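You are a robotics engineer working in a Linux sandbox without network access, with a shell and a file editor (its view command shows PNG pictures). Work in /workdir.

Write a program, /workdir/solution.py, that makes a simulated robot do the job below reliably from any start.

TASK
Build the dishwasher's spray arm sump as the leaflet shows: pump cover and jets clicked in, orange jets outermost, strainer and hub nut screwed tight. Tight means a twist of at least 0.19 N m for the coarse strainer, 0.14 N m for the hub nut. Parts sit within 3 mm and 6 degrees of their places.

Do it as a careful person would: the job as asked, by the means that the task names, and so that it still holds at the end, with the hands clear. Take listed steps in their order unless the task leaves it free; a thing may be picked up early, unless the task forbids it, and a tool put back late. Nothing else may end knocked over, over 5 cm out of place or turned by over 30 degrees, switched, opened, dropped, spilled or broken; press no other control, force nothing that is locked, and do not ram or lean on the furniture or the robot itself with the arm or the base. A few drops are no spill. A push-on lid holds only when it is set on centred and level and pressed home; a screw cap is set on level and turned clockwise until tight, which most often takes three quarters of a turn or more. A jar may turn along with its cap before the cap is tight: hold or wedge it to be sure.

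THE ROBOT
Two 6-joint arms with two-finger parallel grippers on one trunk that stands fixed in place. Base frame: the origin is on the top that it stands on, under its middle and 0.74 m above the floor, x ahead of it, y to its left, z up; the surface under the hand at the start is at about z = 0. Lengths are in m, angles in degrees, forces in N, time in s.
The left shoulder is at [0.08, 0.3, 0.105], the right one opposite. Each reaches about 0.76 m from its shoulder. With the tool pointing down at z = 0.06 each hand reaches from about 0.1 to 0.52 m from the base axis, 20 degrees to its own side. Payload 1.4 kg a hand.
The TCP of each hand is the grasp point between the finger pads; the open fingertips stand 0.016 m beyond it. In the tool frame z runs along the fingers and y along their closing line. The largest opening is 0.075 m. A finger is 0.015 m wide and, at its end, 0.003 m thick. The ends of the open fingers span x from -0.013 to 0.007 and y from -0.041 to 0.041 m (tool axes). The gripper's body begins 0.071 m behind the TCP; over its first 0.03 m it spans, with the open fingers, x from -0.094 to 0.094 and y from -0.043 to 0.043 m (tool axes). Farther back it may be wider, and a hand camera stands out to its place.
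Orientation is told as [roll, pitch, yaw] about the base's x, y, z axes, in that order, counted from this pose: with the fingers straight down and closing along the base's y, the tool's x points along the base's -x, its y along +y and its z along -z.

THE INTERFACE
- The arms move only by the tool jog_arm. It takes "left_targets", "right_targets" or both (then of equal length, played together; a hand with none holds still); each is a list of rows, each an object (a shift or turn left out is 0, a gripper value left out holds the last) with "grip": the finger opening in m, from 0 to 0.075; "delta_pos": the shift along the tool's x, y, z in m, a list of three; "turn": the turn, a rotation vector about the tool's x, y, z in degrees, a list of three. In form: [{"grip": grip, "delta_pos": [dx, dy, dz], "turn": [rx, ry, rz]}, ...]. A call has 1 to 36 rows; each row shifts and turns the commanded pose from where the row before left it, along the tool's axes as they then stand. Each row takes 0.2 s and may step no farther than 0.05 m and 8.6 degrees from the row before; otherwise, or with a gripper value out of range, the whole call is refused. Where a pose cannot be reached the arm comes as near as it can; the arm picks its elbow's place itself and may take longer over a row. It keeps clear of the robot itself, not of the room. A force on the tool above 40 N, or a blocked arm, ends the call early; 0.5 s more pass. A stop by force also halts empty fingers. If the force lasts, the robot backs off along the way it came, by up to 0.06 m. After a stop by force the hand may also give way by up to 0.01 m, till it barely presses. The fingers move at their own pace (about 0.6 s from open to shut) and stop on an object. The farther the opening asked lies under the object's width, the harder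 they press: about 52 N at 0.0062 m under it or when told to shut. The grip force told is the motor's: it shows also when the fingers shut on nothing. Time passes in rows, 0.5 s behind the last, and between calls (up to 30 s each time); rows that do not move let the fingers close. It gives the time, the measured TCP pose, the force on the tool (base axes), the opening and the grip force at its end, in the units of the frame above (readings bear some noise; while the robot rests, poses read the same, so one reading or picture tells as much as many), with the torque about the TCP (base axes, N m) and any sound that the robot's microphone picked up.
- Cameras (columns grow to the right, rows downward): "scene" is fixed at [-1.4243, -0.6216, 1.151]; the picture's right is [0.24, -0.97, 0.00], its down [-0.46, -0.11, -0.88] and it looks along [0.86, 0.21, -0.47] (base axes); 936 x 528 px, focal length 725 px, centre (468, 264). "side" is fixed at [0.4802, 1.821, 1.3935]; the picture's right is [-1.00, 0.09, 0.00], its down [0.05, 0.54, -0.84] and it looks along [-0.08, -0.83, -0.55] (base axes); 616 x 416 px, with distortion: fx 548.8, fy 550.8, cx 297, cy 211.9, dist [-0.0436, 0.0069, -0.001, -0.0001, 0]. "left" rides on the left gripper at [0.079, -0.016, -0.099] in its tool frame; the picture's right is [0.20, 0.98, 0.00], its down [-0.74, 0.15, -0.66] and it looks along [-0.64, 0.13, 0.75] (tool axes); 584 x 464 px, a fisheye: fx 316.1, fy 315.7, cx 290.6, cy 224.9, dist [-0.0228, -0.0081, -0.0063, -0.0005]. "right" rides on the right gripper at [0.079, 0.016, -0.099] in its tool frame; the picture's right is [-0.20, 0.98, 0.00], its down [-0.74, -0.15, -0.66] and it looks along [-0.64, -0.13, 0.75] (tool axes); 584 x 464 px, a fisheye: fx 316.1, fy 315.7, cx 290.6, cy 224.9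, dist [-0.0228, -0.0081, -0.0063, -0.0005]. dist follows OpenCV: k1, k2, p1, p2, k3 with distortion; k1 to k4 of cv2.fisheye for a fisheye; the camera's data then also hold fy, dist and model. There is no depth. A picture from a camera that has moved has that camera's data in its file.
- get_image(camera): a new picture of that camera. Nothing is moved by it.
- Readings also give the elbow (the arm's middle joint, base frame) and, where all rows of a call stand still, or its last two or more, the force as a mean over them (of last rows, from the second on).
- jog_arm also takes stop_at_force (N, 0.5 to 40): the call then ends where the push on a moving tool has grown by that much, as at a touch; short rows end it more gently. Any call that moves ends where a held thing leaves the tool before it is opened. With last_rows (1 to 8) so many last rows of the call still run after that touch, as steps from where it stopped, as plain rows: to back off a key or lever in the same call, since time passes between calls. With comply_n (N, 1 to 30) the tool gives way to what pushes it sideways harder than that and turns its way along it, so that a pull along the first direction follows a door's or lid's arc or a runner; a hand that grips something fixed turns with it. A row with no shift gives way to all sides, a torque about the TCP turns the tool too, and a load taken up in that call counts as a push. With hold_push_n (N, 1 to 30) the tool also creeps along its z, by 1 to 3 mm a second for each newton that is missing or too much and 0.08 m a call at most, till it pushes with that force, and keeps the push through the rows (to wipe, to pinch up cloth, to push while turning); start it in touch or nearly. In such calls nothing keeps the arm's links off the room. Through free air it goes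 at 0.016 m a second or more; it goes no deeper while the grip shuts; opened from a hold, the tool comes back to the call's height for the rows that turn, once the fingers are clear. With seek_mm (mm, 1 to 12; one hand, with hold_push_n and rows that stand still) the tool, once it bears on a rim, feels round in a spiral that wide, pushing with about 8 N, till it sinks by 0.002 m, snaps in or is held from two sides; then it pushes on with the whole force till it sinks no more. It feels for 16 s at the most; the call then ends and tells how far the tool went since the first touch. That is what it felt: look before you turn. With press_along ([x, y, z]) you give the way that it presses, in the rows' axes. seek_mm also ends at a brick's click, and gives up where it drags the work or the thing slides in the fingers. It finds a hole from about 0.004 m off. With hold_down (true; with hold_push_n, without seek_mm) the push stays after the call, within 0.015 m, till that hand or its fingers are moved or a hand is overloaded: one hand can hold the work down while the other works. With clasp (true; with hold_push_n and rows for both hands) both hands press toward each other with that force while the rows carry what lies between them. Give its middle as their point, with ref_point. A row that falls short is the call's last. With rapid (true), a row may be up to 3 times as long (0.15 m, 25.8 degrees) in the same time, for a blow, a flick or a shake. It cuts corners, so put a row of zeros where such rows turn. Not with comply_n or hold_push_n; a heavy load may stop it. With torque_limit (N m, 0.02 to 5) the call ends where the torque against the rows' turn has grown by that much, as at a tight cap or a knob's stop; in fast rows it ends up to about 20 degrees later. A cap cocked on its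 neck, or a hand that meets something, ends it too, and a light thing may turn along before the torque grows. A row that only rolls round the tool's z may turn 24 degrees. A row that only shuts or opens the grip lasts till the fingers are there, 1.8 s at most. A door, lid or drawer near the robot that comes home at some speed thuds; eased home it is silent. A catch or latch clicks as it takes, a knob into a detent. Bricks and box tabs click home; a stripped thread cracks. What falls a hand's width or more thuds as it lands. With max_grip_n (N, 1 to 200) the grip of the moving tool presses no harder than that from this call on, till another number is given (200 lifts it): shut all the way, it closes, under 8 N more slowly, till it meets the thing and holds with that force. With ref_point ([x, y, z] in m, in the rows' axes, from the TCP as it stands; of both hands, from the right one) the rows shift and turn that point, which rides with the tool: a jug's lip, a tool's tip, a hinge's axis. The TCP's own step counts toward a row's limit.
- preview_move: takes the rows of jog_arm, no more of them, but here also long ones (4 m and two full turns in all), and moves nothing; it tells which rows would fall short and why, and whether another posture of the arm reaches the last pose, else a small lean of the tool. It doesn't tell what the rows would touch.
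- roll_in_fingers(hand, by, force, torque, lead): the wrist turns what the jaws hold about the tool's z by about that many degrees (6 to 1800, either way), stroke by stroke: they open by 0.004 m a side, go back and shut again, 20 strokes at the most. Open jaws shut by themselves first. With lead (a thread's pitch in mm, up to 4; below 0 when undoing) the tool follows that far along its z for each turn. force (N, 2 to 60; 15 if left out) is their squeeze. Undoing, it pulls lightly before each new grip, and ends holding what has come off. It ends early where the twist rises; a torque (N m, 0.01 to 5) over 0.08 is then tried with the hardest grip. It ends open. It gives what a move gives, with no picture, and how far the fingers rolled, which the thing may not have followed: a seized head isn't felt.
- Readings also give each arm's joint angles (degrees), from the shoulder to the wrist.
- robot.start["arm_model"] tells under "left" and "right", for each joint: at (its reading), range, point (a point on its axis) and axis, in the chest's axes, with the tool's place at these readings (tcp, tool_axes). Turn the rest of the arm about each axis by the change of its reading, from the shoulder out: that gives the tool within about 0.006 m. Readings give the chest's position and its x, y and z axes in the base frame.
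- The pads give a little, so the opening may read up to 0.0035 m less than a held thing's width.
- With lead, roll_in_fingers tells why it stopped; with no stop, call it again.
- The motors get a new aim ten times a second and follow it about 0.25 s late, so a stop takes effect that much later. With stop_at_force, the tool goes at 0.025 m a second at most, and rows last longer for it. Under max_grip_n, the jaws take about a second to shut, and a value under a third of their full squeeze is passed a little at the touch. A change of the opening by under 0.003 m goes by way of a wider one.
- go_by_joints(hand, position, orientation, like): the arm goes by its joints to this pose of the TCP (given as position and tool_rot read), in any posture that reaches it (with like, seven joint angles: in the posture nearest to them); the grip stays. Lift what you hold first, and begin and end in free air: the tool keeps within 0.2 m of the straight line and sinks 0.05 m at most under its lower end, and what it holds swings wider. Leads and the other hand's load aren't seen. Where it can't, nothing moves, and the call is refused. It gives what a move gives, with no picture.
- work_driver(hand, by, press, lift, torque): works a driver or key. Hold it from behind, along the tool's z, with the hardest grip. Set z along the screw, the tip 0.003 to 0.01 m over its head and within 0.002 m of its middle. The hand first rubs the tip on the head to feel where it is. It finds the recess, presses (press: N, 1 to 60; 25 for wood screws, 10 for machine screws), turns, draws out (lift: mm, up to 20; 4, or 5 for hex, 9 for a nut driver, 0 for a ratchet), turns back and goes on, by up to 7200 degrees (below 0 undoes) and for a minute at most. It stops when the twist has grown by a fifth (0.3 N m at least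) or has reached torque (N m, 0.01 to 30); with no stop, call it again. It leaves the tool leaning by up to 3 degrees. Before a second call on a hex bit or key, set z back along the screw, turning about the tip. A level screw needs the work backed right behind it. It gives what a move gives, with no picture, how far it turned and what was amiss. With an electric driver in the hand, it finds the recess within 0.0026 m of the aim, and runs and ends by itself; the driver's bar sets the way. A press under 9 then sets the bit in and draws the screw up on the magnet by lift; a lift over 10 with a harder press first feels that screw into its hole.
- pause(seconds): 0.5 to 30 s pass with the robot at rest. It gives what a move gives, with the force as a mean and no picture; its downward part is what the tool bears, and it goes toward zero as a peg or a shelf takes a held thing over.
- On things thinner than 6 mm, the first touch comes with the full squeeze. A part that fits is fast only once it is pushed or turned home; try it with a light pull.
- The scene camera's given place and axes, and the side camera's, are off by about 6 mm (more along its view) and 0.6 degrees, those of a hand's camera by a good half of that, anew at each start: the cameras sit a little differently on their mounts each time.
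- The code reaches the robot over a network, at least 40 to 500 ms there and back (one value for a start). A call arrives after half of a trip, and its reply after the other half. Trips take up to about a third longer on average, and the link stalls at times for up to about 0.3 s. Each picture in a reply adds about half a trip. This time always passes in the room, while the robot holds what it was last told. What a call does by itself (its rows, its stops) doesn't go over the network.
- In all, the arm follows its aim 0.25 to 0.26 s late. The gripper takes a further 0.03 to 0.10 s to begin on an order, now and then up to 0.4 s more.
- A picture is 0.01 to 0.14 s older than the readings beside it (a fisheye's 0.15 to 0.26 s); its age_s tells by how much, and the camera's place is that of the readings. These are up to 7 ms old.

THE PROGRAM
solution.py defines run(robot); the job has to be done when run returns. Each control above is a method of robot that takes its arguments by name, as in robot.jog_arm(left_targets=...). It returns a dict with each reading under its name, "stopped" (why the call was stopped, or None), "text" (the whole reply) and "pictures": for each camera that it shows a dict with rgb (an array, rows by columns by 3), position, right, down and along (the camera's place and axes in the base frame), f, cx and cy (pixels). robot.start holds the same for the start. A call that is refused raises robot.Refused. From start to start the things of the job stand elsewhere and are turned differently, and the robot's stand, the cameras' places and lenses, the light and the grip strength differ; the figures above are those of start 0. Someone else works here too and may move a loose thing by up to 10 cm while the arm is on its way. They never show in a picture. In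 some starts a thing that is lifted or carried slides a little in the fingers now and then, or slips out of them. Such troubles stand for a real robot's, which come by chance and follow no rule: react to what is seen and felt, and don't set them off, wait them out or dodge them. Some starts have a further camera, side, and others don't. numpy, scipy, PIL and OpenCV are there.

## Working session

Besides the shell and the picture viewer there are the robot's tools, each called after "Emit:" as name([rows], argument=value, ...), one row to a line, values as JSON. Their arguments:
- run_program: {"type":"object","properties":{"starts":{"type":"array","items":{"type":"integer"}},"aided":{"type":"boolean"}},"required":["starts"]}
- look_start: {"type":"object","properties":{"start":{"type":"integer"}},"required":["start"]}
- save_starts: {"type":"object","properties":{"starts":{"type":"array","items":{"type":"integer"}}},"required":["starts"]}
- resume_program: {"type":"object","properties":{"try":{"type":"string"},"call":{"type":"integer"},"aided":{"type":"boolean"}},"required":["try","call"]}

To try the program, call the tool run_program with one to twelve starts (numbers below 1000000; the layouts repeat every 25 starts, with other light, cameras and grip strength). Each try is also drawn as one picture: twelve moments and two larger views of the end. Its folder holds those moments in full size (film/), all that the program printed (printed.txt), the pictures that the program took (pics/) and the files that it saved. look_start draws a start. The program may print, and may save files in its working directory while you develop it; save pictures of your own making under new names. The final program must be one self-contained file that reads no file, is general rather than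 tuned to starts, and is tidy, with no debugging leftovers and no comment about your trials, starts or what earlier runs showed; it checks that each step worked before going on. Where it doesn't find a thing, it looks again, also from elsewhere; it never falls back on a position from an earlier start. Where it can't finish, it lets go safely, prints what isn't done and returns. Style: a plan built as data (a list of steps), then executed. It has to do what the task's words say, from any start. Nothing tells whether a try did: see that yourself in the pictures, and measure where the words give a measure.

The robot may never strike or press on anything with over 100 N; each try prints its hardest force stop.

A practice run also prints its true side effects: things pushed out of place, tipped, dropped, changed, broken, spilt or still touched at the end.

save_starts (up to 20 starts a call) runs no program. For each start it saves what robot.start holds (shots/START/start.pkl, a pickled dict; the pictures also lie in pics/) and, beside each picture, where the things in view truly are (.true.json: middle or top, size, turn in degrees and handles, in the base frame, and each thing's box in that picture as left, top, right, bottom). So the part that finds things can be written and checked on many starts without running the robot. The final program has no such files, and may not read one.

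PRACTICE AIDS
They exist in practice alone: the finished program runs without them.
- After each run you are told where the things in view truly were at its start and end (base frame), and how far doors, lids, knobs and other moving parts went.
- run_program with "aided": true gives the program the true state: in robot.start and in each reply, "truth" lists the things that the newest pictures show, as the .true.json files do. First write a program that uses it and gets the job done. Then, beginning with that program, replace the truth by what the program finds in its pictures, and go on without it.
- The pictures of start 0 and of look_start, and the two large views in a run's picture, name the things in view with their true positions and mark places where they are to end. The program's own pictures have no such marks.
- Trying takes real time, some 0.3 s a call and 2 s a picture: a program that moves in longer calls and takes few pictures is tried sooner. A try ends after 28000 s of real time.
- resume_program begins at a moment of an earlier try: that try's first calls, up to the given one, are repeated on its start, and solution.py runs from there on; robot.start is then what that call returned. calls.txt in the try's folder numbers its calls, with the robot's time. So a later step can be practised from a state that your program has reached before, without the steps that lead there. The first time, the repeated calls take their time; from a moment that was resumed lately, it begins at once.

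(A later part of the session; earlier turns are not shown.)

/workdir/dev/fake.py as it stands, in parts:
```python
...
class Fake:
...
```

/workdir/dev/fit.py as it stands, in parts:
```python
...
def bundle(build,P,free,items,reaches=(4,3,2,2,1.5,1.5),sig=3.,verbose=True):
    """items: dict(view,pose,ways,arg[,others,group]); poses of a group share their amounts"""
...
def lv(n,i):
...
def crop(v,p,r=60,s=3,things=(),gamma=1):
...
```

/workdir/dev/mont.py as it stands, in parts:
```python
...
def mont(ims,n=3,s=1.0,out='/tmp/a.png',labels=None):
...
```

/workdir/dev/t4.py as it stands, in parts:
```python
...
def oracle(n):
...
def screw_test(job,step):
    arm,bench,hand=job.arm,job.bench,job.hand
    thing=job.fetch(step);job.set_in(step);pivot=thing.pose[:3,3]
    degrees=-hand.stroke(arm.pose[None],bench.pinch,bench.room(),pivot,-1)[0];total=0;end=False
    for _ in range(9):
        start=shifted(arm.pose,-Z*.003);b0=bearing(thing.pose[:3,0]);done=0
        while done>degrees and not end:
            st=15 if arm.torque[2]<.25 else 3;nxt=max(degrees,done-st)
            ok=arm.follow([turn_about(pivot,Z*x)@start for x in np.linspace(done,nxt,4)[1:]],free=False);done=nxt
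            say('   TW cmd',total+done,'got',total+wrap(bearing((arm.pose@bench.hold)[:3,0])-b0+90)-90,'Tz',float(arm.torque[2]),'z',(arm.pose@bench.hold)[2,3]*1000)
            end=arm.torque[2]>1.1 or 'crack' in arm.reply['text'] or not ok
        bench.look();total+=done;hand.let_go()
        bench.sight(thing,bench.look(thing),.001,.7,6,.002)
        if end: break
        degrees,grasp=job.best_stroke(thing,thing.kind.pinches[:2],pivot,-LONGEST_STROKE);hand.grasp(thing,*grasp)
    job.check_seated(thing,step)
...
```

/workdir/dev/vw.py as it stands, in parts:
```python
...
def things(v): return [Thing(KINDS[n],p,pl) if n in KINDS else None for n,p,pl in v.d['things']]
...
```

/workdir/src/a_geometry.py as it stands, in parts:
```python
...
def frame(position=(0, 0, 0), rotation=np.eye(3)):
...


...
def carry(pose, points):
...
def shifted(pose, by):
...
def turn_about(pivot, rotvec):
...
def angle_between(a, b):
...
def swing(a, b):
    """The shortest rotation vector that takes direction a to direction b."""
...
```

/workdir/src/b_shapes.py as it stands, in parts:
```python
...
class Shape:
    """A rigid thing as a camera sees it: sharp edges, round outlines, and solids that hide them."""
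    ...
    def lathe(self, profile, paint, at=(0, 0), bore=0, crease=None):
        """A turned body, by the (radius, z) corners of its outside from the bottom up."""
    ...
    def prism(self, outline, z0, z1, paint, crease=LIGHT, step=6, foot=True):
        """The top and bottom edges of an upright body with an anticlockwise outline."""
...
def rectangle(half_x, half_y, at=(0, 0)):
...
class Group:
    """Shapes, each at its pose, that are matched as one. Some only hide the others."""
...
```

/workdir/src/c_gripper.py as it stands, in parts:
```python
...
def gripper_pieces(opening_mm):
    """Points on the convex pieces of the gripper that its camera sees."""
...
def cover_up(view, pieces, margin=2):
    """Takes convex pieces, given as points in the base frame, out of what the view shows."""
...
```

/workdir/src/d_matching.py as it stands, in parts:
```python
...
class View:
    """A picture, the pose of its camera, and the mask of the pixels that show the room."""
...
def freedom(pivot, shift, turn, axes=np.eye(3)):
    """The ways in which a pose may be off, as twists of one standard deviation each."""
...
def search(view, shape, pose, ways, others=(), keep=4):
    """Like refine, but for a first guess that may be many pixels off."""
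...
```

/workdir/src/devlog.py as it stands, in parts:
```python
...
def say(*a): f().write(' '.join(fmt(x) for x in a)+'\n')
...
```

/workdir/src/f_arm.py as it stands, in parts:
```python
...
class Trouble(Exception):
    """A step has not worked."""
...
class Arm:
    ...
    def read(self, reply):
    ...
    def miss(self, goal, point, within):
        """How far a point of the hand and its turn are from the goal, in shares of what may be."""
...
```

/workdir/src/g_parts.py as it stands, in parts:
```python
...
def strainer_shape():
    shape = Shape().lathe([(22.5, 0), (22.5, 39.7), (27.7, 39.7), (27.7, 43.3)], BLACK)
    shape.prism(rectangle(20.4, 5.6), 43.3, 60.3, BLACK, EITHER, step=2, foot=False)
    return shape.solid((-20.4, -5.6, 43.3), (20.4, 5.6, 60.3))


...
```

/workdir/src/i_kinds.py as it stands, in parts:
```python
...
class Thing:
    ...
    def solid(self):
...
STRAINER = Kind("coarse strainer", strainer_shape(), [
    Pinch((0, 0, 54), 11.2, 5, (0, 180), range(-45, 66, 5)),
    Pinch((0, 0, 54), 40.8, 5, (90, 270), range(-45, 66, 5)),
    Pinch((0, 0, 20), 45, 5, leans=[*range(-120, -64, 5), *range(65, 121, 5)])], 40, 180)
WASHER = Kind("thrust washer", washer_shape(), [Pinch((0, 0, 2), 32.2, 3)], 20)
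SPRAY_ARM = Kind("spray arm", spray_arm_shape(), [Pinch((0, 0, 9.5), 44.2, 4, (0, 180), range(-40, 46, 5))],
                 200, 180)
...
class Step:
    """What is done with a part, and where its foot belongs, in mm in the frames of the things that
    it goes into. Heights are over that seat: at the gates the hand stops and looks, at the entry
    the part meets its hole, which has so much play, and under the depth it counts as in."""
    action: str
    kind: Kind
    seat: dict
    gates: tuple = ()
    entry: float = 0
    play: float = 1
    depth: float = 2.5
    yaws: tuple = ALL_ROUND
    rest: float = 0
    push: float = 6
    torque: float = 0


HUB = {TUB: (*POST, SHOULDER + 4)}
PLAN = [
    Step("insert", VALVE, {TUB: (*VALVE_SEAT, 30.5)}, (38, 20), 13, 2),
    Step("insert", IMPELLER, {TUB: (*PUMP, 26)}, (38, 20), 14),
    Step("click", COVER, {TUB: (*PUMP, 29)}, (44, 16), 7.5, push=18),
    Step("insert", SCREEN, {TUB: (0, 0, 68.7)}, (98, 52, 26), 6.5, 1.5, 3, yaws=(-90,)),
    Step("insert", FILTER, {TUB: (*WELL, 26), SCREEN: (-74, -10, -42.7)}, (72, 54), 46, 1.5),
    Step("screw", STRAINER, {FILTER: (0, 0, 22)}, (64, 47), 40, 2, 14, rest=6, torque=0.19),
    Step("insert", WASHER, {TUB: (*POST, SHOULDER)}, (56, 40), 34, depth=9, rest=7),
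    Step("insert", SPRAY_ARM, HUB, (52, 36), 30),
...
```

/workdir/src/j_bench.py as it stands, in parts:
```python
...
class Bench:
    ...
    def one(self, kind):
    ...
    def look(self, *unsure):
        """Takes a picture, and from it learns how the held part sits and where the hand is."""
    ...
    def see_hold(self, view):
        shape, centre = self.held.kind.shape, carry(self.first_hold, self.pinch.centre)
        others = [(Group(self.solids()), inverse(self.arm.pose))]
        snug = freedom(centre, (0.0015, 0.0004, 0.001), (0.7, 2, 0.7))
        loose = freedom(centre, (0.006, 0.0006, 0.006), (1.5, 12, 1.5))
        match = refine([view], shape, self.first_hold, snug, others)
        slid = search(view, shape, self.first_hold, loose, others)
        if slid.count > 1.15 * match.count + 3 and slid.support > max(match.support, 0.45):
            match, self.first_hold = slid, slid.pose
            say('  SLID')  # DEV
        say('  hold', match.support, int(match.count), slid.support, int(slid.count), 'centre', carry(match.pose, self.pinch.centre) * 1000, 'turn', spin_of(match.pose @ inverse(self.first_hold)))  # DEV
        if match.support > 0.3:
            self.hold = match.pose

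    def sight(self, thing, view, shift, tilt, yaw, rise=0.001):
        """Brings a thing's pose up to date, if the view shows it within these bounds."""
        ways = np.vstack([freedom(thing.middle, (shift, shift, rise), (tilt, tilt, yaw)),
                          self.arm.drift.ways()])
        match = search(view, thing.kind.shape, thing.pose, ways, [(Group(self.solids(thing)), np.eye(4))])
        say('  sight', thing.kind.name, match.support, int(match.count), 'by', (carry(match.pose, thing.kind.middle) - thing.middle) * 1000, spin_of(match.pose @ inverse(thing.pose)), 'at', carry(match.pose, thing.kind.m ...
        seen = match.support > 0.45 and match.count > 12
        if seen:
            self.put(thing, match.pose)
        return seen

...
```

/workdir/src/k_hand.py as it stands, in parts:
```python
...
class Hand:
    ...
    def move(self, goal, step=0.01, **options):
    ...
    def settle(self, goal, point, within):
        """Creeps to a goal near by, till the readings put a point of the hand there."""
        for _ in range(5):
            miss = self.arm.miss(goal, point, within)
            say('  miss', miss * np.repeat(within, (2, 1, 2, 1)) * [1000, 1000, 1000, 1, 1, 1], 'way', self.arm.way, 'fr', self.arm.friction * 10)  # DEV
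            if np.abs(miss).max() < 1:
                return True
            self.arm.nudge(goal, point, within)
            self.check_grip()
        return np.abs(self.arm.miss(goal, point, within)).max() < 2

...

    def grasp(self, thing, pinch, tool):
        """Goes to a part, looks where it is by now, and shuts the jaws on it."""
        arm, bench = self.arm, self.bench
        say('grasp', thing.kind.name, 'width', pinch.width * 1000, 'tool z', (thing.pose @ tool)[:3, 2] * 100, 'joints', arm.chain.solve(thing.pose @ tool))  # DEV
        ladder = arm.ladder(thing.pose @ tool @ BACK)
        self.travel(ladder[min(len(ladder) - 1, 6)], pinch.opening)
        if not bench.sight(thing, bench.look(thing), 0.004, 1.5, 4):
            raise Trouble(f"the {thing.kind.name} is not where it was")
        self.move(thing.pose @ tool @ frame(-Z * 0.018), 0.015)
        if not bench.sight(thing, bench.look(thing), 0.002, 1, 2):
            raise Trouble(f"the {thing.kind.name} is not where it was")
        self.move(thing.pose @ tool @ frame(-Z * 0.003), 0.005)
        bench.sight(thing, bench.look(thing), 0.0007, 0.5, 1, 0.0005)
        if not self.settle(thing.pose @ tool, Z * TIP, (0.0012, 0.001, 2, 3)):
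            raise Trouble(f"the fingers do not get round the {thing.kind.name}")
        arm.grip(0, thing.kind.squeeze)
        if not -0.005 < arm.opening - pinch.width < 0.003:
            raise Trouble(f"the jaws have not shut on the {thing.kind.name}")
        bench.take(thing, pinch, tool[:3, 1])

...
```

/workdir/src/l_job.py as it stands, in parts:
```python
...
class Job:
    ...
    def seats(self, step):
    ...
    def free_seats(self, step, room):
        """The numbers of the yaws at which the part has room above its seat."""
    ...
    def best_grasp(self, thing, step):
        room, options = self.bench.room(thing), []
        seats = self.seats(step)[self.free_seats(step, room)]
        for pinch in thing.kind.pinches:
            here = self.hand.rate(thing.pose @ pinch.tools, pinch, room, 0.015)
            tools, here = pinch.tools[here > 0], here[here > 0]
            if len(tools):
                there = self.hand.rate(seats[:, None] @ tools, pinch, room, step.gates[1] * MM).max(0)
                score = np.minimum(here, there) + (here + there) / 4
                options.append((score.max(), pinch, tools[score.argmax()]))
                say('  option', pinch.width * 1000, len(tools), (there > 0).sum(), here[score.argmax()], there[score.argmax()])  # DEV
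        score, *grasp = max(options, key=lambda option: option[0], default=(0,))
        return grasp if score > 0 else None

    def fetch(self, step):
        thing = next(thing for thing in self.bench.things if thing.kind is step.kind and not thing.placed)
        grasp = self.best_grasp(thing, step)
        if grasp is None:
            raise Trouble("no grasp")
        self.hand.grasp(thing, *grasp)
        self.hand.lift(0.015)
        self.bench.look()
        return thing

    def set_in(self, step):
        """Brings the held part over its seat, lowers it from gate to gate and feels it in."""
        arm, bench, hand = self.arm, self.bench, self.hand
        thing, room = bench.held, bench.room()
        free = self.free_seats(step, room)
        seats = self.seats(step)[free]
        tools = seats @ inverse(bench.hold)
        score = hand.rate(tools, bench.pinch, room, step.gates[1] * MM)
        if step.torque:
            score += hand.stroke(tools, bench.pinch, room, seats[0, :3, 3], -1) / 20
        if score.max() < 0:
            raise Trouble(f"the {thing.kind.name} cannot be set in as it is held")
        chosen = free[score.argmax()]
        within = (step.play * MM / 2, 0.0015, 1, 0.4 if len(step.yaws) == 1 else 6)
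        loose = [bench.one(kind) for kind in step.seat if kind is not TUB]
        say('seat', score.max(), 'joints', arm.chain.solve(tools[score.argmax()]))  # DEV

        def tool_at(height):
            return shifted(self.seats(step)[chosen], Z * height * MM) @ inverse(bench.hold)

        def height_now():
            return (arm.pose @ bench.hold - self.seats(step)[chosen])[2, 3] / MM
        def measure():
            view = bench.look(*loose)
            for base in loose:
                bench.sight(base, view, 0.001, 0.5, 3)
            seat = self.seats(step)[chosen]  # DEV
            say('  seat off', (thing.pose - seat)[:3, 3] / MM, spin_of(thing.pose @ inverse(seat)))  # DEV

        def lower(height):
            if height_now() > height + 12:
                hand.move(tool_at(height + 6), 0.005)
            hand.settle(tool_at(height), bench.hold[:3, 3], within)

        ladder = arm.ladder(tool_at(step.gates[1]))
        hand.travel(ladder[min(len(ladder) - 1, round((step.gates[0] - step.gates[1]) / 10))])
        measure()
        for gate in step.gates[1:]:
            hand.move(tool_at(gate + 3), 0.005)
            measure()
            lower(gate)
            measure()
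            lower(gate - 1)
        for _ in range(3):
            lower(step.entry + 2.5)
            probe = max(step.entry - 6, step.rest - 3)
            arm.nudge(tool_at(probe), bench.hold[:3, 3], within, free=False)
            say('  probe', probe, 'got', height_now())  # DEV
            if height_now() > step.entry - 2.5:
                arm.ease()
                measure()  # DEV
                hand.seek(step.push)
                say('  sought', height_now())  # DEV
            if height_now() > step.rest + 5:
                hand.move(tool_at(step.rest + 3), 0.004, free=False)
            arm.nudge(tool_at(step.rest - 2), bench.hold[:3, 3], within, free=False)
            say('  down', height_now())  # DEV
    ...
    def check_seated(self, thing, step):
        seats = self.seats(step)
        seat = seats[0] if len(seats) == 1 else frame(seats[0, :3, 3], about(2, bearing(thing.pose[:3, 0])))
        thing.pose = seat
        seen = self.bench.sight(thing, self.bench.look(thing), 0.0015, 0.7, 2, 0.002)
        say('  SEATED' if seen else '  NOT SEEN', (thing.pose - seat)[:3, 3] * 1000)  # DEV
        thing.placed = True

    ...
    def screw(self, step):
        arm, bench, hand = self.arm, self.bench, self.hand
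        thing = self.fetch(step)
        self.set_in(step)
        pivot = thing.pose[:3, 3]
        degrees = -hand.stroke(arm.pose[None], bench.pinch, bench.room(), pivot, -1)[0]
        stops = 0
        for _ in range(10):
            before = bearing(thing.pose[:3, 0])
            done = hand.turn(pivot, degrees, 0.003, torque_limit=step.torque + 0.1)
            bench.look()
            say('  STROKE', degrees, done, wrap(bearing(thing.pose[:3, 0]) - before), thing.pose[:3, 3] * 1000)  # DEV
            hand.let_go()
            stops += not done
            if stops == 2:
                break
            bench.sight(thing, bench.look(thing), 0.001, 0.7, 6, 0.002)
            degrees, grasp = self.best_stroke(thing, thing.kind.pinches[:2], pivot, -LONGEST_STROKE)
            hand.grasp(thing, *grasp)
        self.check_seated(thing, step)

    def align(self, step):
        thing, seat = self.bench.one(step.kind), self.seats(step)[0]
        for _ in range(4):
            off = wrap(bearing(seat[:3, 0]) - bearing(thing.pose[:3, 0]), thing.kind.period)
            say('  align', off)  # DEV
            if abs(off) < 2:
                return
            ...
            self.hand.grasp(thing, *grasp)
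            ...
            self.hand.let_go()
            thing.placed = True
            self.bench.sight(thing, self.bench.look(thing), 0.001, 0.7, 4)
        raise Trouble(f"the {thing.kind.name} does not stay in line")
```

```bash
cd /workdir; cat > dev/refit.py <<'E'
from vw import *
def full(v):
    v.free[:]=View(dict(rgb=v.rgb,f=v.lens.focal[0],cx=v.lens.centre[0],cy=v.lens.centre[1],position=[0,0,0],right=X,down=Y,along=Z)).free
    cover_up(v,[carry(v.d['tool'],p) for p in gripper_pieces(round(v.d['opening']/MM))]);return v
def gather(kind,runs,near=.2,least=.4,tilt=.4):
    """views of a part, with the pose of the part set upright by the truth where known"""
    items=[]
    for r in runs:
      for r in glob.glob('/workdir/runs/%s*'%r):
        for f in sorted(glob.glob(r+'/v/*.pkl')):
            d=pickle.load(open(f,'rb'))
            for i,(name,pose,placed) in enumerate(d['things']):
                if name!=kind.name or np.linalg.norm(pose[:3,3]-d['pose'][:3,3])>near: continue
                v=lv(r,int(f[-8:-4]));T=things(v);h=d['held']
                if h==i: full(v)
                else: pose=turn_about(T[i].middle,swing(pose[:3,2],Z))@pose if angle_between(pose[:3,2],Z)<5 else pose
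                oth=[(Group([t.solid for j,t in enumerate(T) if t and j not in(i,h)]),np.eye(4))]
                ways=freedom(T[i].middle,.002,(tilt,tilt,3) if h!=i else 1.5)
                m=search(v,kind.shape,pose,ways,oth,keep=2)
                if m.support>least and m.count>15: items.append(dict(view=v,pose=m.pose,ways=ways,others=oth,name=f[-30:]))
    return items
E
cat > /tmp/q.py <<'E'
from refit import *
def st(P,a):
    shape = Shape().lathe([(P['r0'], 0), (P['r1'], P['z1']), (27.7, P['z1']), (27.7, P['z2'])], BLACK)
    shape.prism(rectangle(P['fx'],P['fy']), P['z2'], P['z3'], BLACK, EITHER, step=2.01, foot=False)
    return shape.solid((-P['fx'], -P['fy'], P['z2']), (P['fx'],P['fy'], P['z3']))
it=gather(STRAINER,['012_start50','011_start25']);print(len(it))
P=dict(r0=22.5,r1=22.5,z1=39.7,z2=43.3,fx=20.4,fy=5.6,z3=60.3)
P=bundle(st,P,list(P),it,sig=1.)
mont([crop(i['view'],carry(i['now'],STRAINER.middle),75,2,[(st(P,0),i['now'])],.6) for i in it[::len(it)//15][:15]],5)
E
dev/py /tmp/q.py
```

```text
41
r0=23.24(0.09) r1=23.31(0.16) z1=39.79(0.24) z2=43.27(0.23) fx=20.64(0.06) fy=5.68(0.04) z3=59.90(0.22)
support [0.75, 0.72, 0.74, 0.72, 0.57, 0.52, 0.85, 0.9, 0.62, 0.71, 0.68, 0.76, 0.7, 0.73, 0.72, 0.58, 0.59, 0.64, 0.53, 0.43, 0.7, 0.87, 0.65, 0.63, 0.65, 0.88, 0.84, 0.65, 0.55, 0.54, 0.72, 0.64, 0.68, 0.84, 0.86, 0.77, 0.94, 0.83, 0.84, 0.75, 0.66]
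```

View /tmp/a.png

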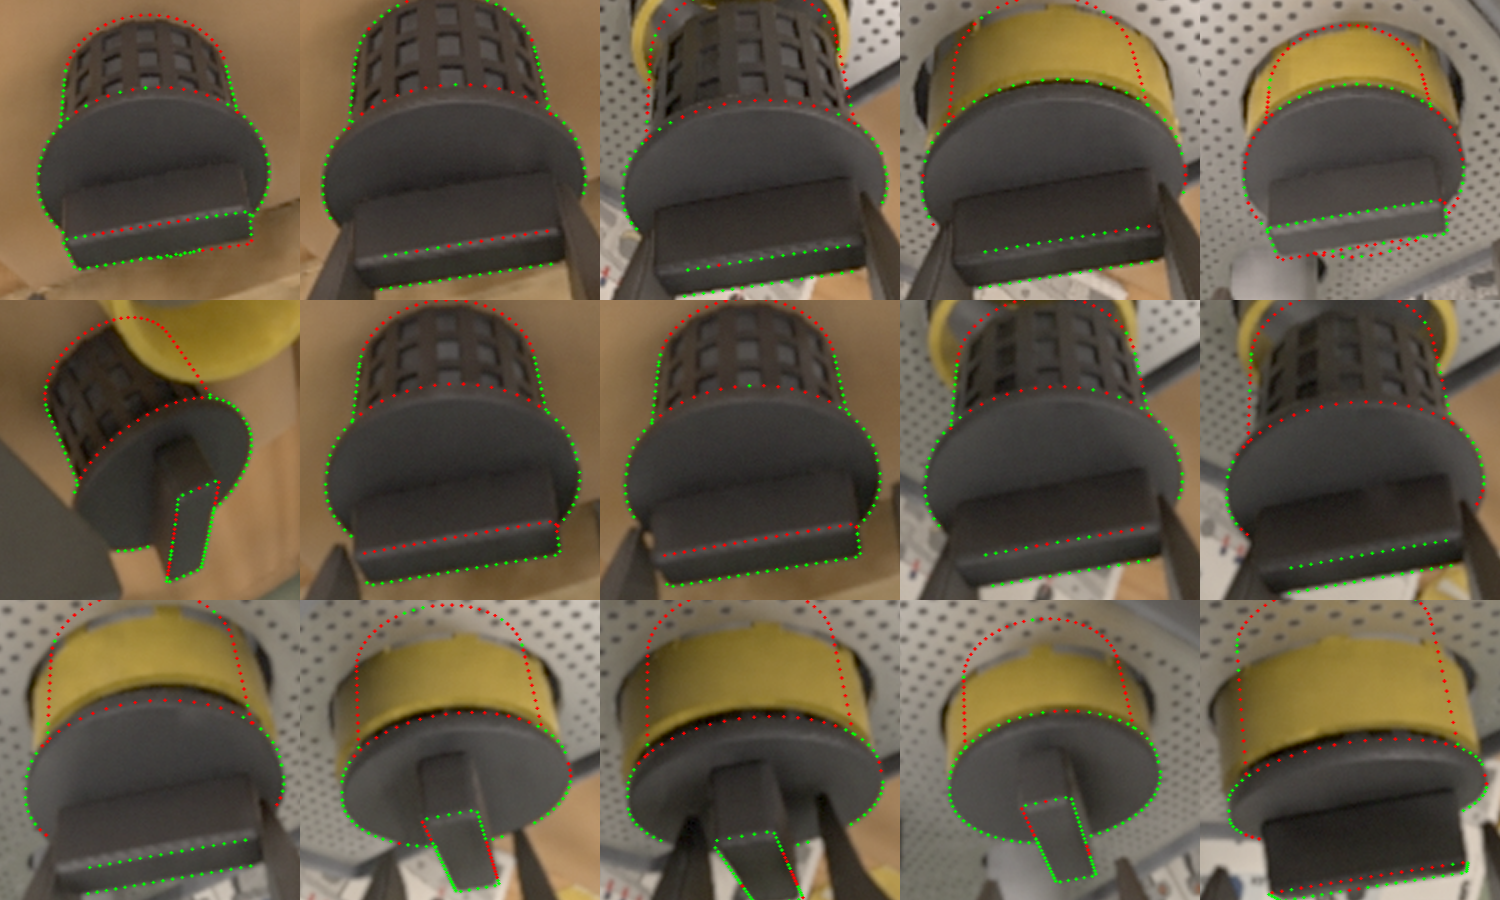

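```bash
cd /workdir; sed -i "s/\[(P\['r0'\], 0), /[(P['rf'], 0),(P['r0'],P['zf']), /; s/P=dict(r0=22.5,r1=22.5/P=dict(rf=21.5,zf=4.2,r0=23.3,r1=23.3/" /tmp/q.py; dev/py /tmp/q.py
```

```text
41
rf=21.84(0.22) zf=3.72(0.43) r0=23.24(0.08) r1=23.15(0.16) z1=40.09(0.28) z2=43.52(0.26) fx=20.63(0.06) fy=5.69(0.04) z3=60.16(0.26)
support [0.76, 0.73, 0.76, 0.72, 0.56, 0.54, 0.84, 0.92, 0.62, 0.71, 0.69, 0.79, 0.73, 0.75, 0.74, 0.68, 0.7, 0.61, 0.52, 0.41, 0.7, 0.88, 0.65, 0.63, 0.66, 0.88, 0.84, 0.64, 0.57, 0.53, 0.71, 0.64, 0.65, 0.85, 0.86, 0.76, 0.95, 0.84, 0.83, 0.77, 0.66]
```

```bash
cd /workdir; python - <<'E'
p='src/g_parts.py';s=open(p).read()
s=s.replace("[(22.5, 0), (22.5, 39.7), (27.7, 39.7), (27.7, 43.3)]","[(21.5, 0), (23.2, 3.6), (23.2, 40), (27.7, 40), (27.7, 43.4)]")
s=s.replace("rectangle(20.4, 5.6), 43.3, 60.3,","rectangle(20.6, 5.7), 43.4, 60.1,").replace("(-20.4, -5.6, 43.3), (20.4, 5.6, 60.3)","(-20.6, -5.7, 43.4), (20.6, 5.7, 60.1)")
open(p,'w').write(s)

p='src/j_bench.py';s=open(p).read()
s=s.replace("(0.0015, 0.0004, 0.001), (0.7, 2, 0.7))","(0.001, 0.0004, 0.001), (0.5, 0.5, 0.5))")
s=s.replace('''    def sight(self, thing, view, shift, tilt, yaw, rise=0.001):
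        """Brings a thing's pose up to date, if the view shows it within these bounds."""
''','''    def sight(self, thing, view, shift, yaw, rise=0.001):
        """Brings a thing's pose up to date, if the view shows it within these bounds."""
        tilt = 0.2 if angle_between(thing.pose[:3, 2], Z) < 3 else 1.5
''').replace("match.support > 0.45 and match.count > 12","match.support > 0.4 and match.count > 12")
open(p,'w').write(s)

p='src/k_hand.py';s=open(p).read()
s=s.replace("def grasp(self, thing, pinch, tool):","def grasp(self, thing, pinch, tool, rung=6):").replace("min(len(ladder) - 1, 6)","min(len(ladder) - 1, rung)")
s=s.replace("0.004, 1.5, 4)","0.004, 4)").replace("0.0007, 0.5, 1, 0.0005)","0.0007, 1, 0.0005)")
s=s.replace('''        self.move(thing.pose @ tool @ frame(-Z * 0.018), 0.015)
        if not bench.sight(thing, bench.look(thing), 0.002, 1, 2):
            raise Trouble(f"the {thing.kind.name} is not where it was")
        self.move(thing.pose @ tool @ frame(-Z * 0.003), 0.005)
''','''        if rung:
            self.move(thing.pose @ tool @ frame(-Z * 0.022), 0.015)
            if not bench.sight(thing, bench.look(thing), 0.002, 2):
                raise Trouble(f"the {thing.kind.name} is not where it was")
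        self.move(thing.pose @ tool @ frame(-Z * 0.006), 0.005)
''')
s=s.replace("(0.0012, 0.001, 2, 3)","(0.0015, 0.0012, 2, 3)")
s=s.replace("return np.abs(self.arm.miss(goal, point, within)).max() < 2","return np.abs(self.arm.miss(goal, point, within)).max() < 2.5")
open(p,'w').write(s)

p='src/l_job.py';s=open(p).read()
s=s.replace("seats = self.seats(step)[self.free_seats(step, room)]","seats = shifted(self.seats(step)[self.free_seats(step, room)], Z * step.rest * MM)")
s=s.replace("pinch, room, step.gates[1] * MM).max(0)","pinch, room, step.rise).max(0)")
s=s.replace("        seats = self.seats(step)[free]\n","        seats = shifted(self.seats(step)[free], Z * step.rest * MM)\n").replace("room, step.gates[1] * MM)","room, step.rise)")
s=s.replace("bench.sight(base, view, 0.001, 0.5, 3)","bench.sight(base, view, 0.001, 3)").replace("0.0015, 0.7, 2, 0.002)","0.0015, 2, 0.002)").replace("0.001, 0.7, 6, 0.002)","0.001, 6, 0.002)").replace("0.001, 0.7, 4)","0.001, 4)")
s=s.replace("within = (step.play * MM / 2, 0.0015, 1,","within = (step.play * MM / 2, 0.002, 1,")
s=s.replace('''            if height_now() > height + 12:
                hand.move(tool_at(height + 6), 0.005)
''','''            if height_now() > height + 14:
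                hand.move(tool_at(height + 8), 0.005)
''')
s=s.replace('''            hand.move(tool_at(gate + 3), 0.005)
            measure()
            lower(gate)
            measure()
            lower(gate - 1)
''','''            for _ in range(3):
                lower(gate)
                measure()
                if np.abs(arm.miss(tool_at(gate), bench.hold[:3, 3], within)).max() < 2:
                    break
''').replace("lower(step.entry + 2.5)","lower(step.entry + 3)")
s=s.replace("            hand.grasp(thing, *grasp)\n        self.check_seated","            hand.grasp(thing, *grasp, 0)\n        self.check_seated")
open(p,'w').write(s)

p='src/i_kinds.py';s=open(p).read()
s=s.replace('''    torque: float = 0

''','''    torque: float = 0

    @property
    def rise(self):
        return (self.gates[1] - self.rest) * MM

''').replace("34, depth=9, rest=7)","34, depth=7, rest=4)").replace("(0, 0, 54), 40.8","(0, 0, 54), 41.2").replace("(0, 0, 20), 45,","(0, 0, 20), 46.4,")
open(p,'w').write(s)
p='dev/t4.py';s=open(p).read()
s=s.replace(".001,.7,6,.002",".001,6,.002").replace("hand.grasp(thing,*grasp)","hand.grasp(thing,*grasp,0)")
open(p,'w').write(s)
E
cat > /tmp/s4.py <<'E'
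from t4 import *
from fake import Fake
os.chdir('/tmp/fk')
job=Job(Fake(5));b=job.bench;b.things+=oracle(5)
for step in PLAN:
    if step.action=='align': b.one(SPRAY_ARM).pose=job.seats(step)[0];continue
    th=next(t for t in b.things if t.kind is step.kind and not t.placed);say(step.kind.name)
    g=job.best_grasp(th,step)
    if g: say(' lean',angle_between(-g[1][:3,2],Z))
    th.pose=job.seats(step)[0];th.placed=True
E
dev/py /tmp/s4.py; cat /tmp/fk/dev.txt | paste -sd' ' | sed 's/  */ /g'
```

```text
check valve option 19.30 218 205 57.82 57.82 lean 10.00 impeller option 14.00 75 75 57.59 57.59 lean 15.00 pump cover option 55.20 95 80 54.00 54.00 lean 0.00 steel screen option 50.00 2 2 55.83 55.83 lean 35.00 fine filter option 56.10 135 120 57.59 57.58 lean 15.00 coarse strainer option 11.20 12 10 57.28 57.28 option 41.20 10 0 53.35 -inf lean 20.00 thrust washer option 32.20 96 59 51.59 51.73 lean 15.00 spray arm option 44.20 19 11 53.28 56.38 lean 20.00 hub nut option 32.20 244 128 56.88 56.88 lean 25.00 blue jet option 15.40 246 119 57.28 55.67 lean 20.00 blue jet option 15.40 236 143 57.28 57.28 lean 20.00 blue jet option 15.40 260 118 54.39 54.39 lean 30.00 blue jet option 15.40 268 135 57.28 57.28 lean 20.00 orange jet option 15.40 277 115 54.39 54.39 lean 30.00 orange jet option 15.40 250 169 57.28 57.28 lean 20.00
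```

Emit:
run_program(starts=[52,55,56,57], aided=true)

```text
start 52: the program ran to its end; ended at 302 s after 171 calls; force stops 0; side effects: none; picture: runs/013_start52/film.png
truly, at the start (base frame, m): pump impeller middle [0.414, -0.58, 0.012], turned 160.0 degrees; check valve middle [0.323, -0.5, 0.035], turned -90.0 degrees; steel screen middle [0.373, 0.195, 0.039], turned 0.0 degrees; fine filter middle [0.481, -0.36, 0.049], turned -90.0 degrees; thrust washer middle [0.263, -0.498, 0.028], turned -90.0 degrees; new spray arm middle [0.179, -0.204, 0.008], turned 81.0 degrees; pump cover middle [0.404, -0.507, 0.032], turned -101.0 degrees; coarse strainer middle [0.401, -0.424, 0.049], turned -111.0 degrees; hub nut middle [0.204, -0.529, 0.011], turned 79.0 degrees; drive jet middle [0.265, -0.403, 0.033], turned -90.0 degrees; wash jet middle [0.323, -0.355, 0.033], turned -90.0 degrees; wash jet middle [0.323, -0.451, 0.033], turned -90.0 degrees; wash jet middle [0.265, -0.355, 0.033], turned -90.0 degrees; wash jet middle [0.265, -0.451, 0.033], turned -90.0 degrees; drive jet middle [0.323, -0.403, 0.033], turned -90.0 degrees; steel brush cup middle [0.253, -0.61, 0.043], turned 0.0 degrees
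truly, at the end (base frame, m): steel screen middle [0.431, -0.16, 0.081], turned -90.0 degrees; fine filter middle [0.421, -0.085, 0.057], turned -1.0 degrees; thrust washer middle [0.263, -0.498, 0.028], turned -90.0 degrees; new spray arm middle [0.179, -0.204, 0.008], turned 81.0 degrees; coarse strainer middle [0.39, -0.325, 0.049], turned -99.0 degrees; hub nut middle [0.204, -0.529, 0.011], turned 79.0 degrees; drive jet middle [0.265, -0.403, 0.033], turned -90.0 degrees; wash jet middle [0.323, -0.355, 0.033], turned -90.0 degrees; wash jet middle [0.323, -0.451, 0.033], turned -90.0 degrees; wash jet middle [0.265, -0.355, 0.033], turned -90.0 degrees; wash jet middle [0.265, -0.451, 0.033], turned -90.0 degrees; drive jet middle [0.323, -0.403, 0.033], turned -90.0 degrees; small soap bottle middle [0.338, -0.615, 0.059], turned -90.0 degrees; steel brush cup middle [0.253, -0.61, 0.043], turned 0.0 degrees; dishwasher sump middle [0.43, -0.16, 0.083], turned -90.0 degrees; sump board middle [0.373, -0.14, 0.017], turned -90.0 degrees
trouble coarse strainer the coarse strainer is not where it was

start 55: the program ran to its end; ended at 315 s after 173 calls; force stops 0; side effects: hub nut is still touched; picture: runs/013_start55/film.png
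truly, at the start (base frame, m): pump impeller middle [0.464, -0.564, 0.012], turned -113.0 degrees; check valve middle [0.323, -0.5, 0.035], turned -90.0 degrees; steel screen middle [0.373, 0.195, 0.039], turned 0.0 degrees; fine filter middle [0.481, -0.36, 0.049], turned -90.0 degrees; thrust washer middle [0.263, -0.498, 0.028], turned -90.0 degrees; new spray arm middle [0.292, -0.158, 0.026], turned 86.0 degrees; pump cover middle [0.194, -0.16, 0.014], turned 83.0 degrees; coarse strainer middle [0.436, -0.464, 0.049], turned -24.0 degrees; hub nut middle [0.176, -0.467, 0.011], turned 16.0 degrees; drive jet middle [0.265, -0.403, 0.033], turned -90.0 degrees; wash jet middle [0.323, -0.355, 0.033], turned -90.0 degrees; wash jet middle [0.323, -0.451, 0.033], turned -90.0 degrees; wash jet middle [0.265, -0.355, 0.033], turned -90.0 degrees; wash jet middle [0.265, -0.451, 0.033], turned -90.0 degrees; drive jet middle [0.323, -0.403, 0.033], turned -90.0 degrees; steel brush cup middle [0.253, -0.61, 0.043], turned 0.0 degrees
truly, at the end (base frame, m): pump impeller middle [0.464, -0.564, 0.012], turned -113.0 degrees; check valve middle [0.323, -0.5, 0.035], turned -90.0 degrees; steel screen middle [0.374, 0.195, 0.039], turned 0.0 degrees; fine filter middle [0.481, -0.36, 0.049], turned -90.0 degrees; thrust washer middle [0.463, -0.159, 0.114], turned -36.0 degrees; new spray arm middle [0.464, -0.159, 0.124], turned 88.0 degrees; pump cover middle [0.194, -0.16, 0.014], turned 83.0 degrees; coarse strainer middle [0.436, -0.464, 0.049], turned -24.0 degrees; hub nut middle [0.464, -0.161, 0.164], turned 45.0 degrees; drive jet middle [0.265, -0.403, 0.033], turned -90.0 degrees; wash jet middle [0.323, -0.355, 0.033], turned -90.0 degrees; wash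 jet middle [0.323, -0.451, 0.033], turned -90.0 degrees; wash jet middle [0.265, -0.355, 0.033], turned -90.0 degrees; wash jet middle [0.265, -0.451, 0.033], turned -90.0 degrees; drive jet middle [0.323, -0.403, 0.033], turned -90.0 degrees; dishwasher sump middle [0.432, -0.16, 0.083], turned -90.0 degrees
trouble hub nut the hub nut does not go in

start 56: the program ran to its end; ended at 301 s after 170 calls; force stops 0; side effects: hub nut is still touched; picture: runs/013_start56/film.png
truly, at the start (base frame, m): pump impeller middle [0.293, -0.183, 0.03], turned -91.0 degrees; check valve middle [0.323, -0.5, 0.035], turned -90.0 degrees; steel screen middle [0.373, 0.195, 0.039], turned 0.0 degrees; fine filter middle [0.481, -0.36, 0.049], turned -90.0 degrees; thrust washer middle [0.263, -0.498, 0.028], turned -90.0 degrees; new spray arm middle [0.185, -0.247, 0.008], turned -87.0 degrees; pump cover middle [0.3, -0.272, 0.032], turned -103.0 degrees; coarse strainer middle [0.472, -0.498, 0.049], turned -36.0 degrees; hub nut middle [0.178, -0.535, 0.011], turned 27.0 degrees; drive jet middle [0.265, -0.403, 0.033], turned -90.0 degrees; wash jet middle [0.323, -0.355, 0.033], turned -90.0 degrees; wash jet middle [0.323, -0.451, 0.033], turned -90.0 degrees; wash jet middle [0.265, -0.355, 0.033], turned -90.0 degrees; wash jet middle [0.265, -0.451, 0.033], turned -90.0 degrees; drive jet middle [0.323, -0.403, 0.033], turned -90.0 degrees; steel brush cup middle [0.253, -0.61, 0.043], turned 0.0 degrees
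truly, at the end (base frame, m): pump impeller middle [0.293, -0.183, 0.03], turned -91.0 degrees; check valve middle [0.323, -0.5, 0.035], turned -90.0 degrees; steel screen middle [0.373, 0.195, 0.039], turned 0.0 degrees; fine filter middle [0.481, -0.36, 0.049], turned -90.0 degrees; thrust washer middle [0.464, -0.159, 0.114], turned -58.0 degrees; new spray arm middle [0.464, -0.159, 0.124], turned -90.0 degrees; pump cover middle [0.3, -0.272, 0.032], turned -103.0 degrees; coarse strainer middle [0.472, -0.498, 0.049], turned -36.0 degrees; hub nut middle [0.462, -0.159, 0.162], turned 43.0 degrees; drive jet middle [0.265, -0.403, 0.033], turned -90.0 degrees; wash jet middle [0.323, -0.355, 0.033], turned -90.0 degrees; wash jet middle [0.323, -0.451, 0.033], turned -90.0 degrees; wash jet middle [0.265, -0.355, 0.033], turned -90.0 degrees; wash jet middle [0.265, -0.451, 0.033], turned -90.0 degrees; drive jet middle [0.323, -0.403, 0.033], turned -90.0 degrees; dishwasher sump middle [0.431, -0.159, 0.083], turned -90.0 degrees
trouble hub nut the hub nut does not go in

start 57: the program ran to its end; ended at 161 s after 100 calls; force stops 0; side effects: none; picture: runs/013_start57/film.png
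truly, at the start (base frame, m): pump impeller middle [0.404, -0.334, 0.03], turned 122.0 degrees; check valve middle [0.323, -0.5, 0.035], turned -90.0 degrees; steel screen middle [0.373, 0.195, 0.039], turned 0.0 degrees; fine filter middle [0.481, -0.36, 0.049], turned -90.0 degrees; thrust washer middle [0.263, -0.498, 0.028], turned -90.0 degrees; new spray arm middle [0.241, -0.166, 0.026], turned -94.0 degrees; pump cover middle [0.441, -0.578, 0.014], turned 7.0 degrees; coarse strainer middle [0.478, -0.46, 0.049], turned -90.0 degrees; hub nut middle [0.205, -0.38, 0.011], turned 154.0 degrees; drive jet middle [0.265, -0.403, 0.033], turned -90.0 degrees; wash jet middle [0.323, -0.355, 0.033], turned -90.0 degrees; wash jet middle [0.323, -0.451, 0.033], turned -90.0 degrees; wash jet middle [0.265, -0.355, 0.033], turned -90.0 degrees; wash jet middle [0.265, -0.451, 0.033], turned -90.0 degrees; drive jet middle [0.323, -0.403, 0.033], turned -90.0 degrees; steel brush cup middle [0.253, -0.61, 0.043], turned 0.0 degrees
truly, at the end (base frame, m): pump impeller middle [0.404, -0.334, 0.03], turned 122.0 degrees; check valve middle [0.323, -0.5, 0.035], turned -90.0 degrees; steel screen middle [0.373, 0.195, 0.039], turned 0.0 degrees; fine filter middle [0.481, -0.36, 0.049], turned -90.0 degrees; new spray arm middle [0.464, -0.16, 0.124], turned -92.0 degrees; pump cover middle [0.441, -0.578, 0.014], turned 7.0 degrees; hub nut middle [0.205, -0.38, 0.011], turned 154.0 degrees; wash jet middle [0.323, -0.451, 0.033], turned -90.0 degrees; wash jet middle [0.265, -0.451, 0.033], turned -90.0 degrees; dishwasher sump middle [0.432, -0.16, 0.083], turned -90.0 degrees; spray arm sump leaflet middle [0.635, -0.11, 0.133], turned -90.0 degrees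; sump board middle [0.373, -0.14, 0.017], turned -90.0 degrees; dish towel middle [0.511, 0.316, 0.022], its own corners [[0.38, 0.371, 0.003], [0.47, 0.332, 0.001], [0.645, 0.288, 0.002], [0.508, 0.222, 0.0]], 23% lying open
trouble spray arm the hand has no room to turn the spray arm
```

```bash
cd /workdir; cat > dev/lg <<'E'
#!/bin/bash
# lg run from-pattern [to-pattern] : compact log
awk -v a="$2" -v b="${3:-@@@@}" '$0~b&&on&&NR>s{exit} $0~a&&!on{on=1;s=NR} on' /workdir/runs/$1*/dev.txt | grep -vE "^    c[0-9]+ .*lag \[[^]]*\]  $|^  option|^  miss" | sed -e 's/ resid \[[^]]*\]//' -e 's/ lag \[[^]]*\]//' -e 's/ by \[[^]]*\] \[[^]]*\]//' -e 's/moved \[[^]]*\] \[[^]]*\]//' -e 's/\.0\([] ]\)/\1/g' -e 's/  */ /g' | cut -c1-${W:-200}
E
chmod +x dev/lg; dev/lg 013_start55 "===== insert thrust" | grep -v "^ hold" | tail -95; grep -n "align" -A3 runs/013_start57/dev.txt
```

```text
grasp spray arm width 44.20 tool z [2.4 34.1 -94] joints [28 -2.1 112.1 59.1 16.9 56.4]
 look 46 0.72 767 
 sight spray arm 0.95 168 at [291.7 -157.9 25.5] TRUE [292 -158 26] tilt 0 yaw 86 err [0 0 0]
 look 48 0.61 502 
 sight spray arm 0.88 173 at [291.9 -156.7 24.9] TRUE [292 -158 26] tilt 0 yaw 86 err [-0.3 0.1 -0.5]
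 look 50 0.60 385 
 sight spray arm 0.87 167 at [292.4 -156.5 25.1] TRUE [292 -158 26] tilt 0 yaw 86 err [-0.1 1.3 -1.1]
 c52 r t92 [291.8 -159.7 37] w43.5 g53 F [1.3 -0.6 3.8] T[-0.07 0.02 0.00] {'max_grip_n': 200} 
 look 54 0.63 231 TRUE [290 -159 39] tilt 0 yaw 86 err [-0.5 1.5 -0.6]
seat 54.24 joints [18 26.7 55.3 80.2 9.1 25.7]
 look 56 0.81 222 TRUE [459 -160 183] tilt 0 yaw 45 err [1.5 1.6 -0.7]
 seat off [-2.9 1.2 59.7] [-0.2 -0.6 0.4]
 look 61 0.81 231 TRUE [463 -161 157] tilt 1 yaw 44 err [0.8 0.8 -0]
 seat off [0.2 -0.6 34.4] [0.3 0.5 -1]
 probe 24 got 25.01
 down 1.82
 look 71 0.83 243 TRUE [463 -160 125] tilt 1 yaw 45 err [0.6 0.6 -0.9]
 seat off [0.1 0.3 1.5] [0.6 -0.1 0.3]
 c73 r t122 [461.2 -161.7 135.6] w58.5 g0 F [1.6 0.1 -0.2] T[0.03 0.03 0.03] {'max_grip_n': 200} 
 look 75 0.78 475 
 sight spray arm 0.75 146 at [463.6 -159.6 123.5] TRUE [462 -160 124] tilt 0 yaw 45 err [1.5 0.4 -1.4]
 SEATED [0.1 -0 0.9]
===== align spray arm
 align 44.82
grasp spray arm width 32.30 tool z [40.6 40.7 -81.8] joints [21.6 37.4 42.6 67.3 13.2 19.6]
 look 77 0.86 125 
 sight spray arm 0.82 65 at [464.8 -157.4 122.2] TRUE [462 -160 124] tilt 0 yaw 45 err [1.6 0.4 -0.5]
 look 79 0.77 143 
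 sight spray arm 0.63 70 at [464.4 -158.8 122.6] TRUE [462 -160 124] tilt 0 yaw 45 err [2.8 2.6 -1.8]
 look 81 0.75 131 
 sight spray arm 0.53 57 at [464.2 -159.1 122.7] TRUE [462 -160 124] tilt 0 yaw 45 err [2.4 1.2 -1.4]
 c83 r t137 [537.7 -84 132.7] w31.7 g53 F [-1.5 -1 2.4] T[-0.11 0.12 0.06] {'max_grip_n': 200} 
 c86 r t143 [465 -52.3 125.5] w46.6 g0 F [4.2 1.1 3.1] T[-0.03 0.04 0.08] {'max_grip_n': 200} 
 look 88 0.68 288 
 sight spray arm 0.72 83 at [463.9 -157.5 122.6] TRUE [463 -160 124] tilt 0 yaw 88 err [-0.2 2.6 -5.6]
 align 1.91
===== screw hub nut
grasp hub nut width 32.20 tool z [40.6 11.6 -90.6] joints [-65.1 -14.1 126.2 63.8 24.7 80.2]
 look 90 0.65 766 
 sight hub nut 0.92 50 at [177.3 -466.9 10.6] TRUE [176 -467 11] tilt 0 yaw 16 err [0 0 0]
 look 92 0.57 355 
 sight hub nut 0.83 45 at [177.4 -466.8 10.8] TRUE [176 -467 11] tilt 0 yaw 16 err [1.3 0.1 -0.4]
 look 94 0.56 313 
 sight hub nut 0.85 46 at [177.7 -466.9 10.8] TRUE [176 -467 11] tilt 0 yaw 16 err [1.4 0.2 -0.2]
 c99 r t166 [171.6 -467.6 23.2] w31.1 g31 F [0.8 -3.2 0.9] T[0.00 0.08 0.01] {'max_grip_n': 30} 
 look 101 0.51 197 TRUE [175 -465 24] tilt 0 yaw 16 err [2.5 -1 -0.2]
seat 60.52 joints [16.7 21 58.6 77 12 25.8]
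 look 103 0.77 401 TRUE [464 -158 186] tilt 1 yaw 47 err [0.9 1.1 -0.8]
 seat off [1.5 2.7 43.3] [0.2 -0.6 0.4]
 look 107 0.72 406 TRUE [463 -162 161] tilt 2 yaw 44 err [0.3 0.9 -1.1]
 seat off [-0.3 -1.4 18] [0.4 0.4 -1.9]
 look 113 0.71 394 TRUE [464 -161 163] tilt 2 yaw 42 err [0.6 0.8 -1.2]
 seat off [1.1 -0.3 19.9] [1.4 0.1 -4.2]
 look 119 0.71 406 TRUE [463 -161 163] tilt 3 yaw 41 err [0.8 0.7 -1.5]
 seat off [0.3 -0.4 19.6] [1.7 -0.2 -4.8]
 probe 7.50 got 13.34
 look 127 0.71 403 TRUE [464 -161 156] tilt 0 yaw 41 err [-0.1 1.8 -1.3]
 seat off [0.6 0.7 12.8] [1.7 -0.7 -5.2]
 c128 r t224 [457.9 -161.9 164.4] w31 g31 F [-1.1 -1.6 8.3] T[0.02 -0.07 -0.01] {'hold_push_n': 6, 'seek_mm': 3} the right tool went since the first touch: [0.0001, 0.0001, -0.0003]
 c129 r t225 [457.9 -162 166.1] w31 g31 F [-0.2 -0.9 2.8] T[-0.08 0.04 -0.07] {'stop_at_force': 1} stopped in row 3 (right hand): the force on the tool changed by as much as was asked; the commanded p
 sought 12.64
 down 12.10
 look 133 0.71 388 TRUE [464 -161 156] tilt 0 yaw 44 err [-0.1 2.2 -1.2]
 seat off [0.5 1 12.9] [0.7 -0.5 -1.9]
 look 135 0.72 395 TRUE [463 -162 159] tilt 0 yaw 45 err [0.4 2.2 -0.7]
 seat off [-0.2 -0.2 16.4] [-0.1 0.2 -0.2]
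 look 141 0.73 395 TRUE [464 -162 160] tilt 0 yaw 46 err [0.2 2.6 -1.6]
 seat off [0.5 0.1 16.5] [-0.3 0.7 0.1]
 probe 7.50 got 12.78
 look 145 0.72 388 TRUE [464 -161 156] tilt 0 yaw 47 err [-0.5 2.2 -0.8]
 seat off [-0.3 0.6 13.3] [-0.7 1.4 2.1]
 c146 r t264 [458.7 -161 164.7] w31.1 g31 F [-1.3 -1.9 8.5] T[0.04 -0.01 0.08] {'hold_push_n': 6, 'seek_mm': 3} the right tool went since the first touch: [-0.0001, 0.0001, -0.0003]
 c147 r t265 [458.9 -161.4 166.3] w31.1 g31 F [1.3 0.7 1.6] T[-0.02 0.04 0.03] {'stop_at_force': 1} stopped in row 2 (right hand): the force on the tool changed by as much as was asked; the commanded 
 sought 12.70
 down 12.05
 look 151 0.71 386 TRUE [464 -161 156] tilt 0 yaw 45 err [-0.1 2.4 -1.1]
 seat off [0.5 1 13] [0.2 -0.6 -0.3]
 look 153 0.71 386 TRUE [465 -161 161] tilt 0 yaw 46 err [-0.7 2.3 -1.2]
 seat off [0.8 0.8 17.9] [-0.2 0.1 -0]
 look 156 0.71 384 TRUE [464 -161 161] tilt 0 yaw 46 err [-0.9 2 -1.2]
 seat off [-0.5 0.5 17.9] [-0.4 0.2 0.7]
 probe 7.50 got 12.66
 look 159 0.73 379 TRUE [463 -160 156] tilt 1 yaw 51 err [0.5 2 -0.7]
 seat off [-0.1 1.5 13.5] [-0.3 0.5 5]
 c160 r t298 [459.3 -161.1 164.9] w30.6 g31 F [-1.4 -2 8.7] T[0.04 0.06 0.04] {'hold_push_n': 6, 'seek_mm': 3} the right tool went since the first touch: [0.0002, 0.0003, -0.0002]
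 c161 r t299 [459.3 -161.2 166.4] w30.6 g31 F [0.3 0.5 1] T[-0.03 0.02 0.03] {'stop_at_force': 1} stopped in row 2 (right hand): the force on the tool changed by as much as was asked; the commanded po
 sought 13.15
 down 12.81
 look 165 0.72 389 TRUE [464 -160 156] tilt 1 yaw 46 err [0.5 1.6 -1.1]
 seat off [1.2 1.3 13] [0.4 -0.7 0.1]
 look 167 0.72 396 TRUE [462 -161 165] tilt 1 yaw 46 err [0.5 1.6 -1.7]
 seat off [-1 0.2 21.4] [-0 -0.2 0]
 look 173 0.73 396 TRUE [464 -161 164] tilt 2 yaw 45 err [0.4 1.3 -1.8]
 seat off [0.9 -0.1 20.3] [-0.4 0.2 -0.4]
TROUBLE the hub nut does not go in
167:===== align spray arm
168:  align 46.77
169-grasp spray arm width 32.30 tool z [41.7 39.2 -82.0] joints [21.4 37.1 42.8 67.1 12.3 18.2]
170-    c87 r t146 [525.4 -100.4 240.7] w46.3 g0 F [-3.9 -2.6 -2.3] T[0.04 -0.09 0.08] lag [0.1 1.7 1.1 0.8 -0.6 -0.7]  
171-  look 88 0.85 89 moved [0.2 0.1 -1.0] [-0.1 0.1 -0.0] resid [-0.2 0.5 0.2] 
--
191:  align 2.18
192-TROUBLE the hand has no room to turn the spray arm
```

```bash
cd /workdir; dev/py vw.py 013_start55 103 119 127 133 z p; cp /tmp/a.png /tmp/b.png;  dev/py vw.py 013_start55 103 119 127 133 z; python - <<'E'
import cv2,numpy as np
cv2.imwrite('/tmp/a.png',cv2.resize(np.hstack([cv2.imread('/tmp/b.png'),cv2.imread('/tmp/a.png')]),None,fx=.75,fy=.75,interpolation=cv2.INTER_AREA))
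E
grep -h "^truly\|moving\|went" runs/013_start55/printed.txt | head; python -c "
import json;d=json.load(open('/workdir/shots/0/pics/000_scene.true.json'));print(d.keys());print(d['things'][0])"; ls start0/pics
```

```text
dict_keys(['time_s', 'things'])
{'name': 'pump impeller', 'centre': [0.449, -0.573, 0.012], 'size': [0.035, 0.035, 0.024], 'yaw': -71.0, 'tilt': 0, 'foot_top_z': [0.0, 0.024]}
000_left.json
000_left.png
000_right.json
000_right.png
000_scene.json
000_scene.png
000_side.json
000_side.png
```

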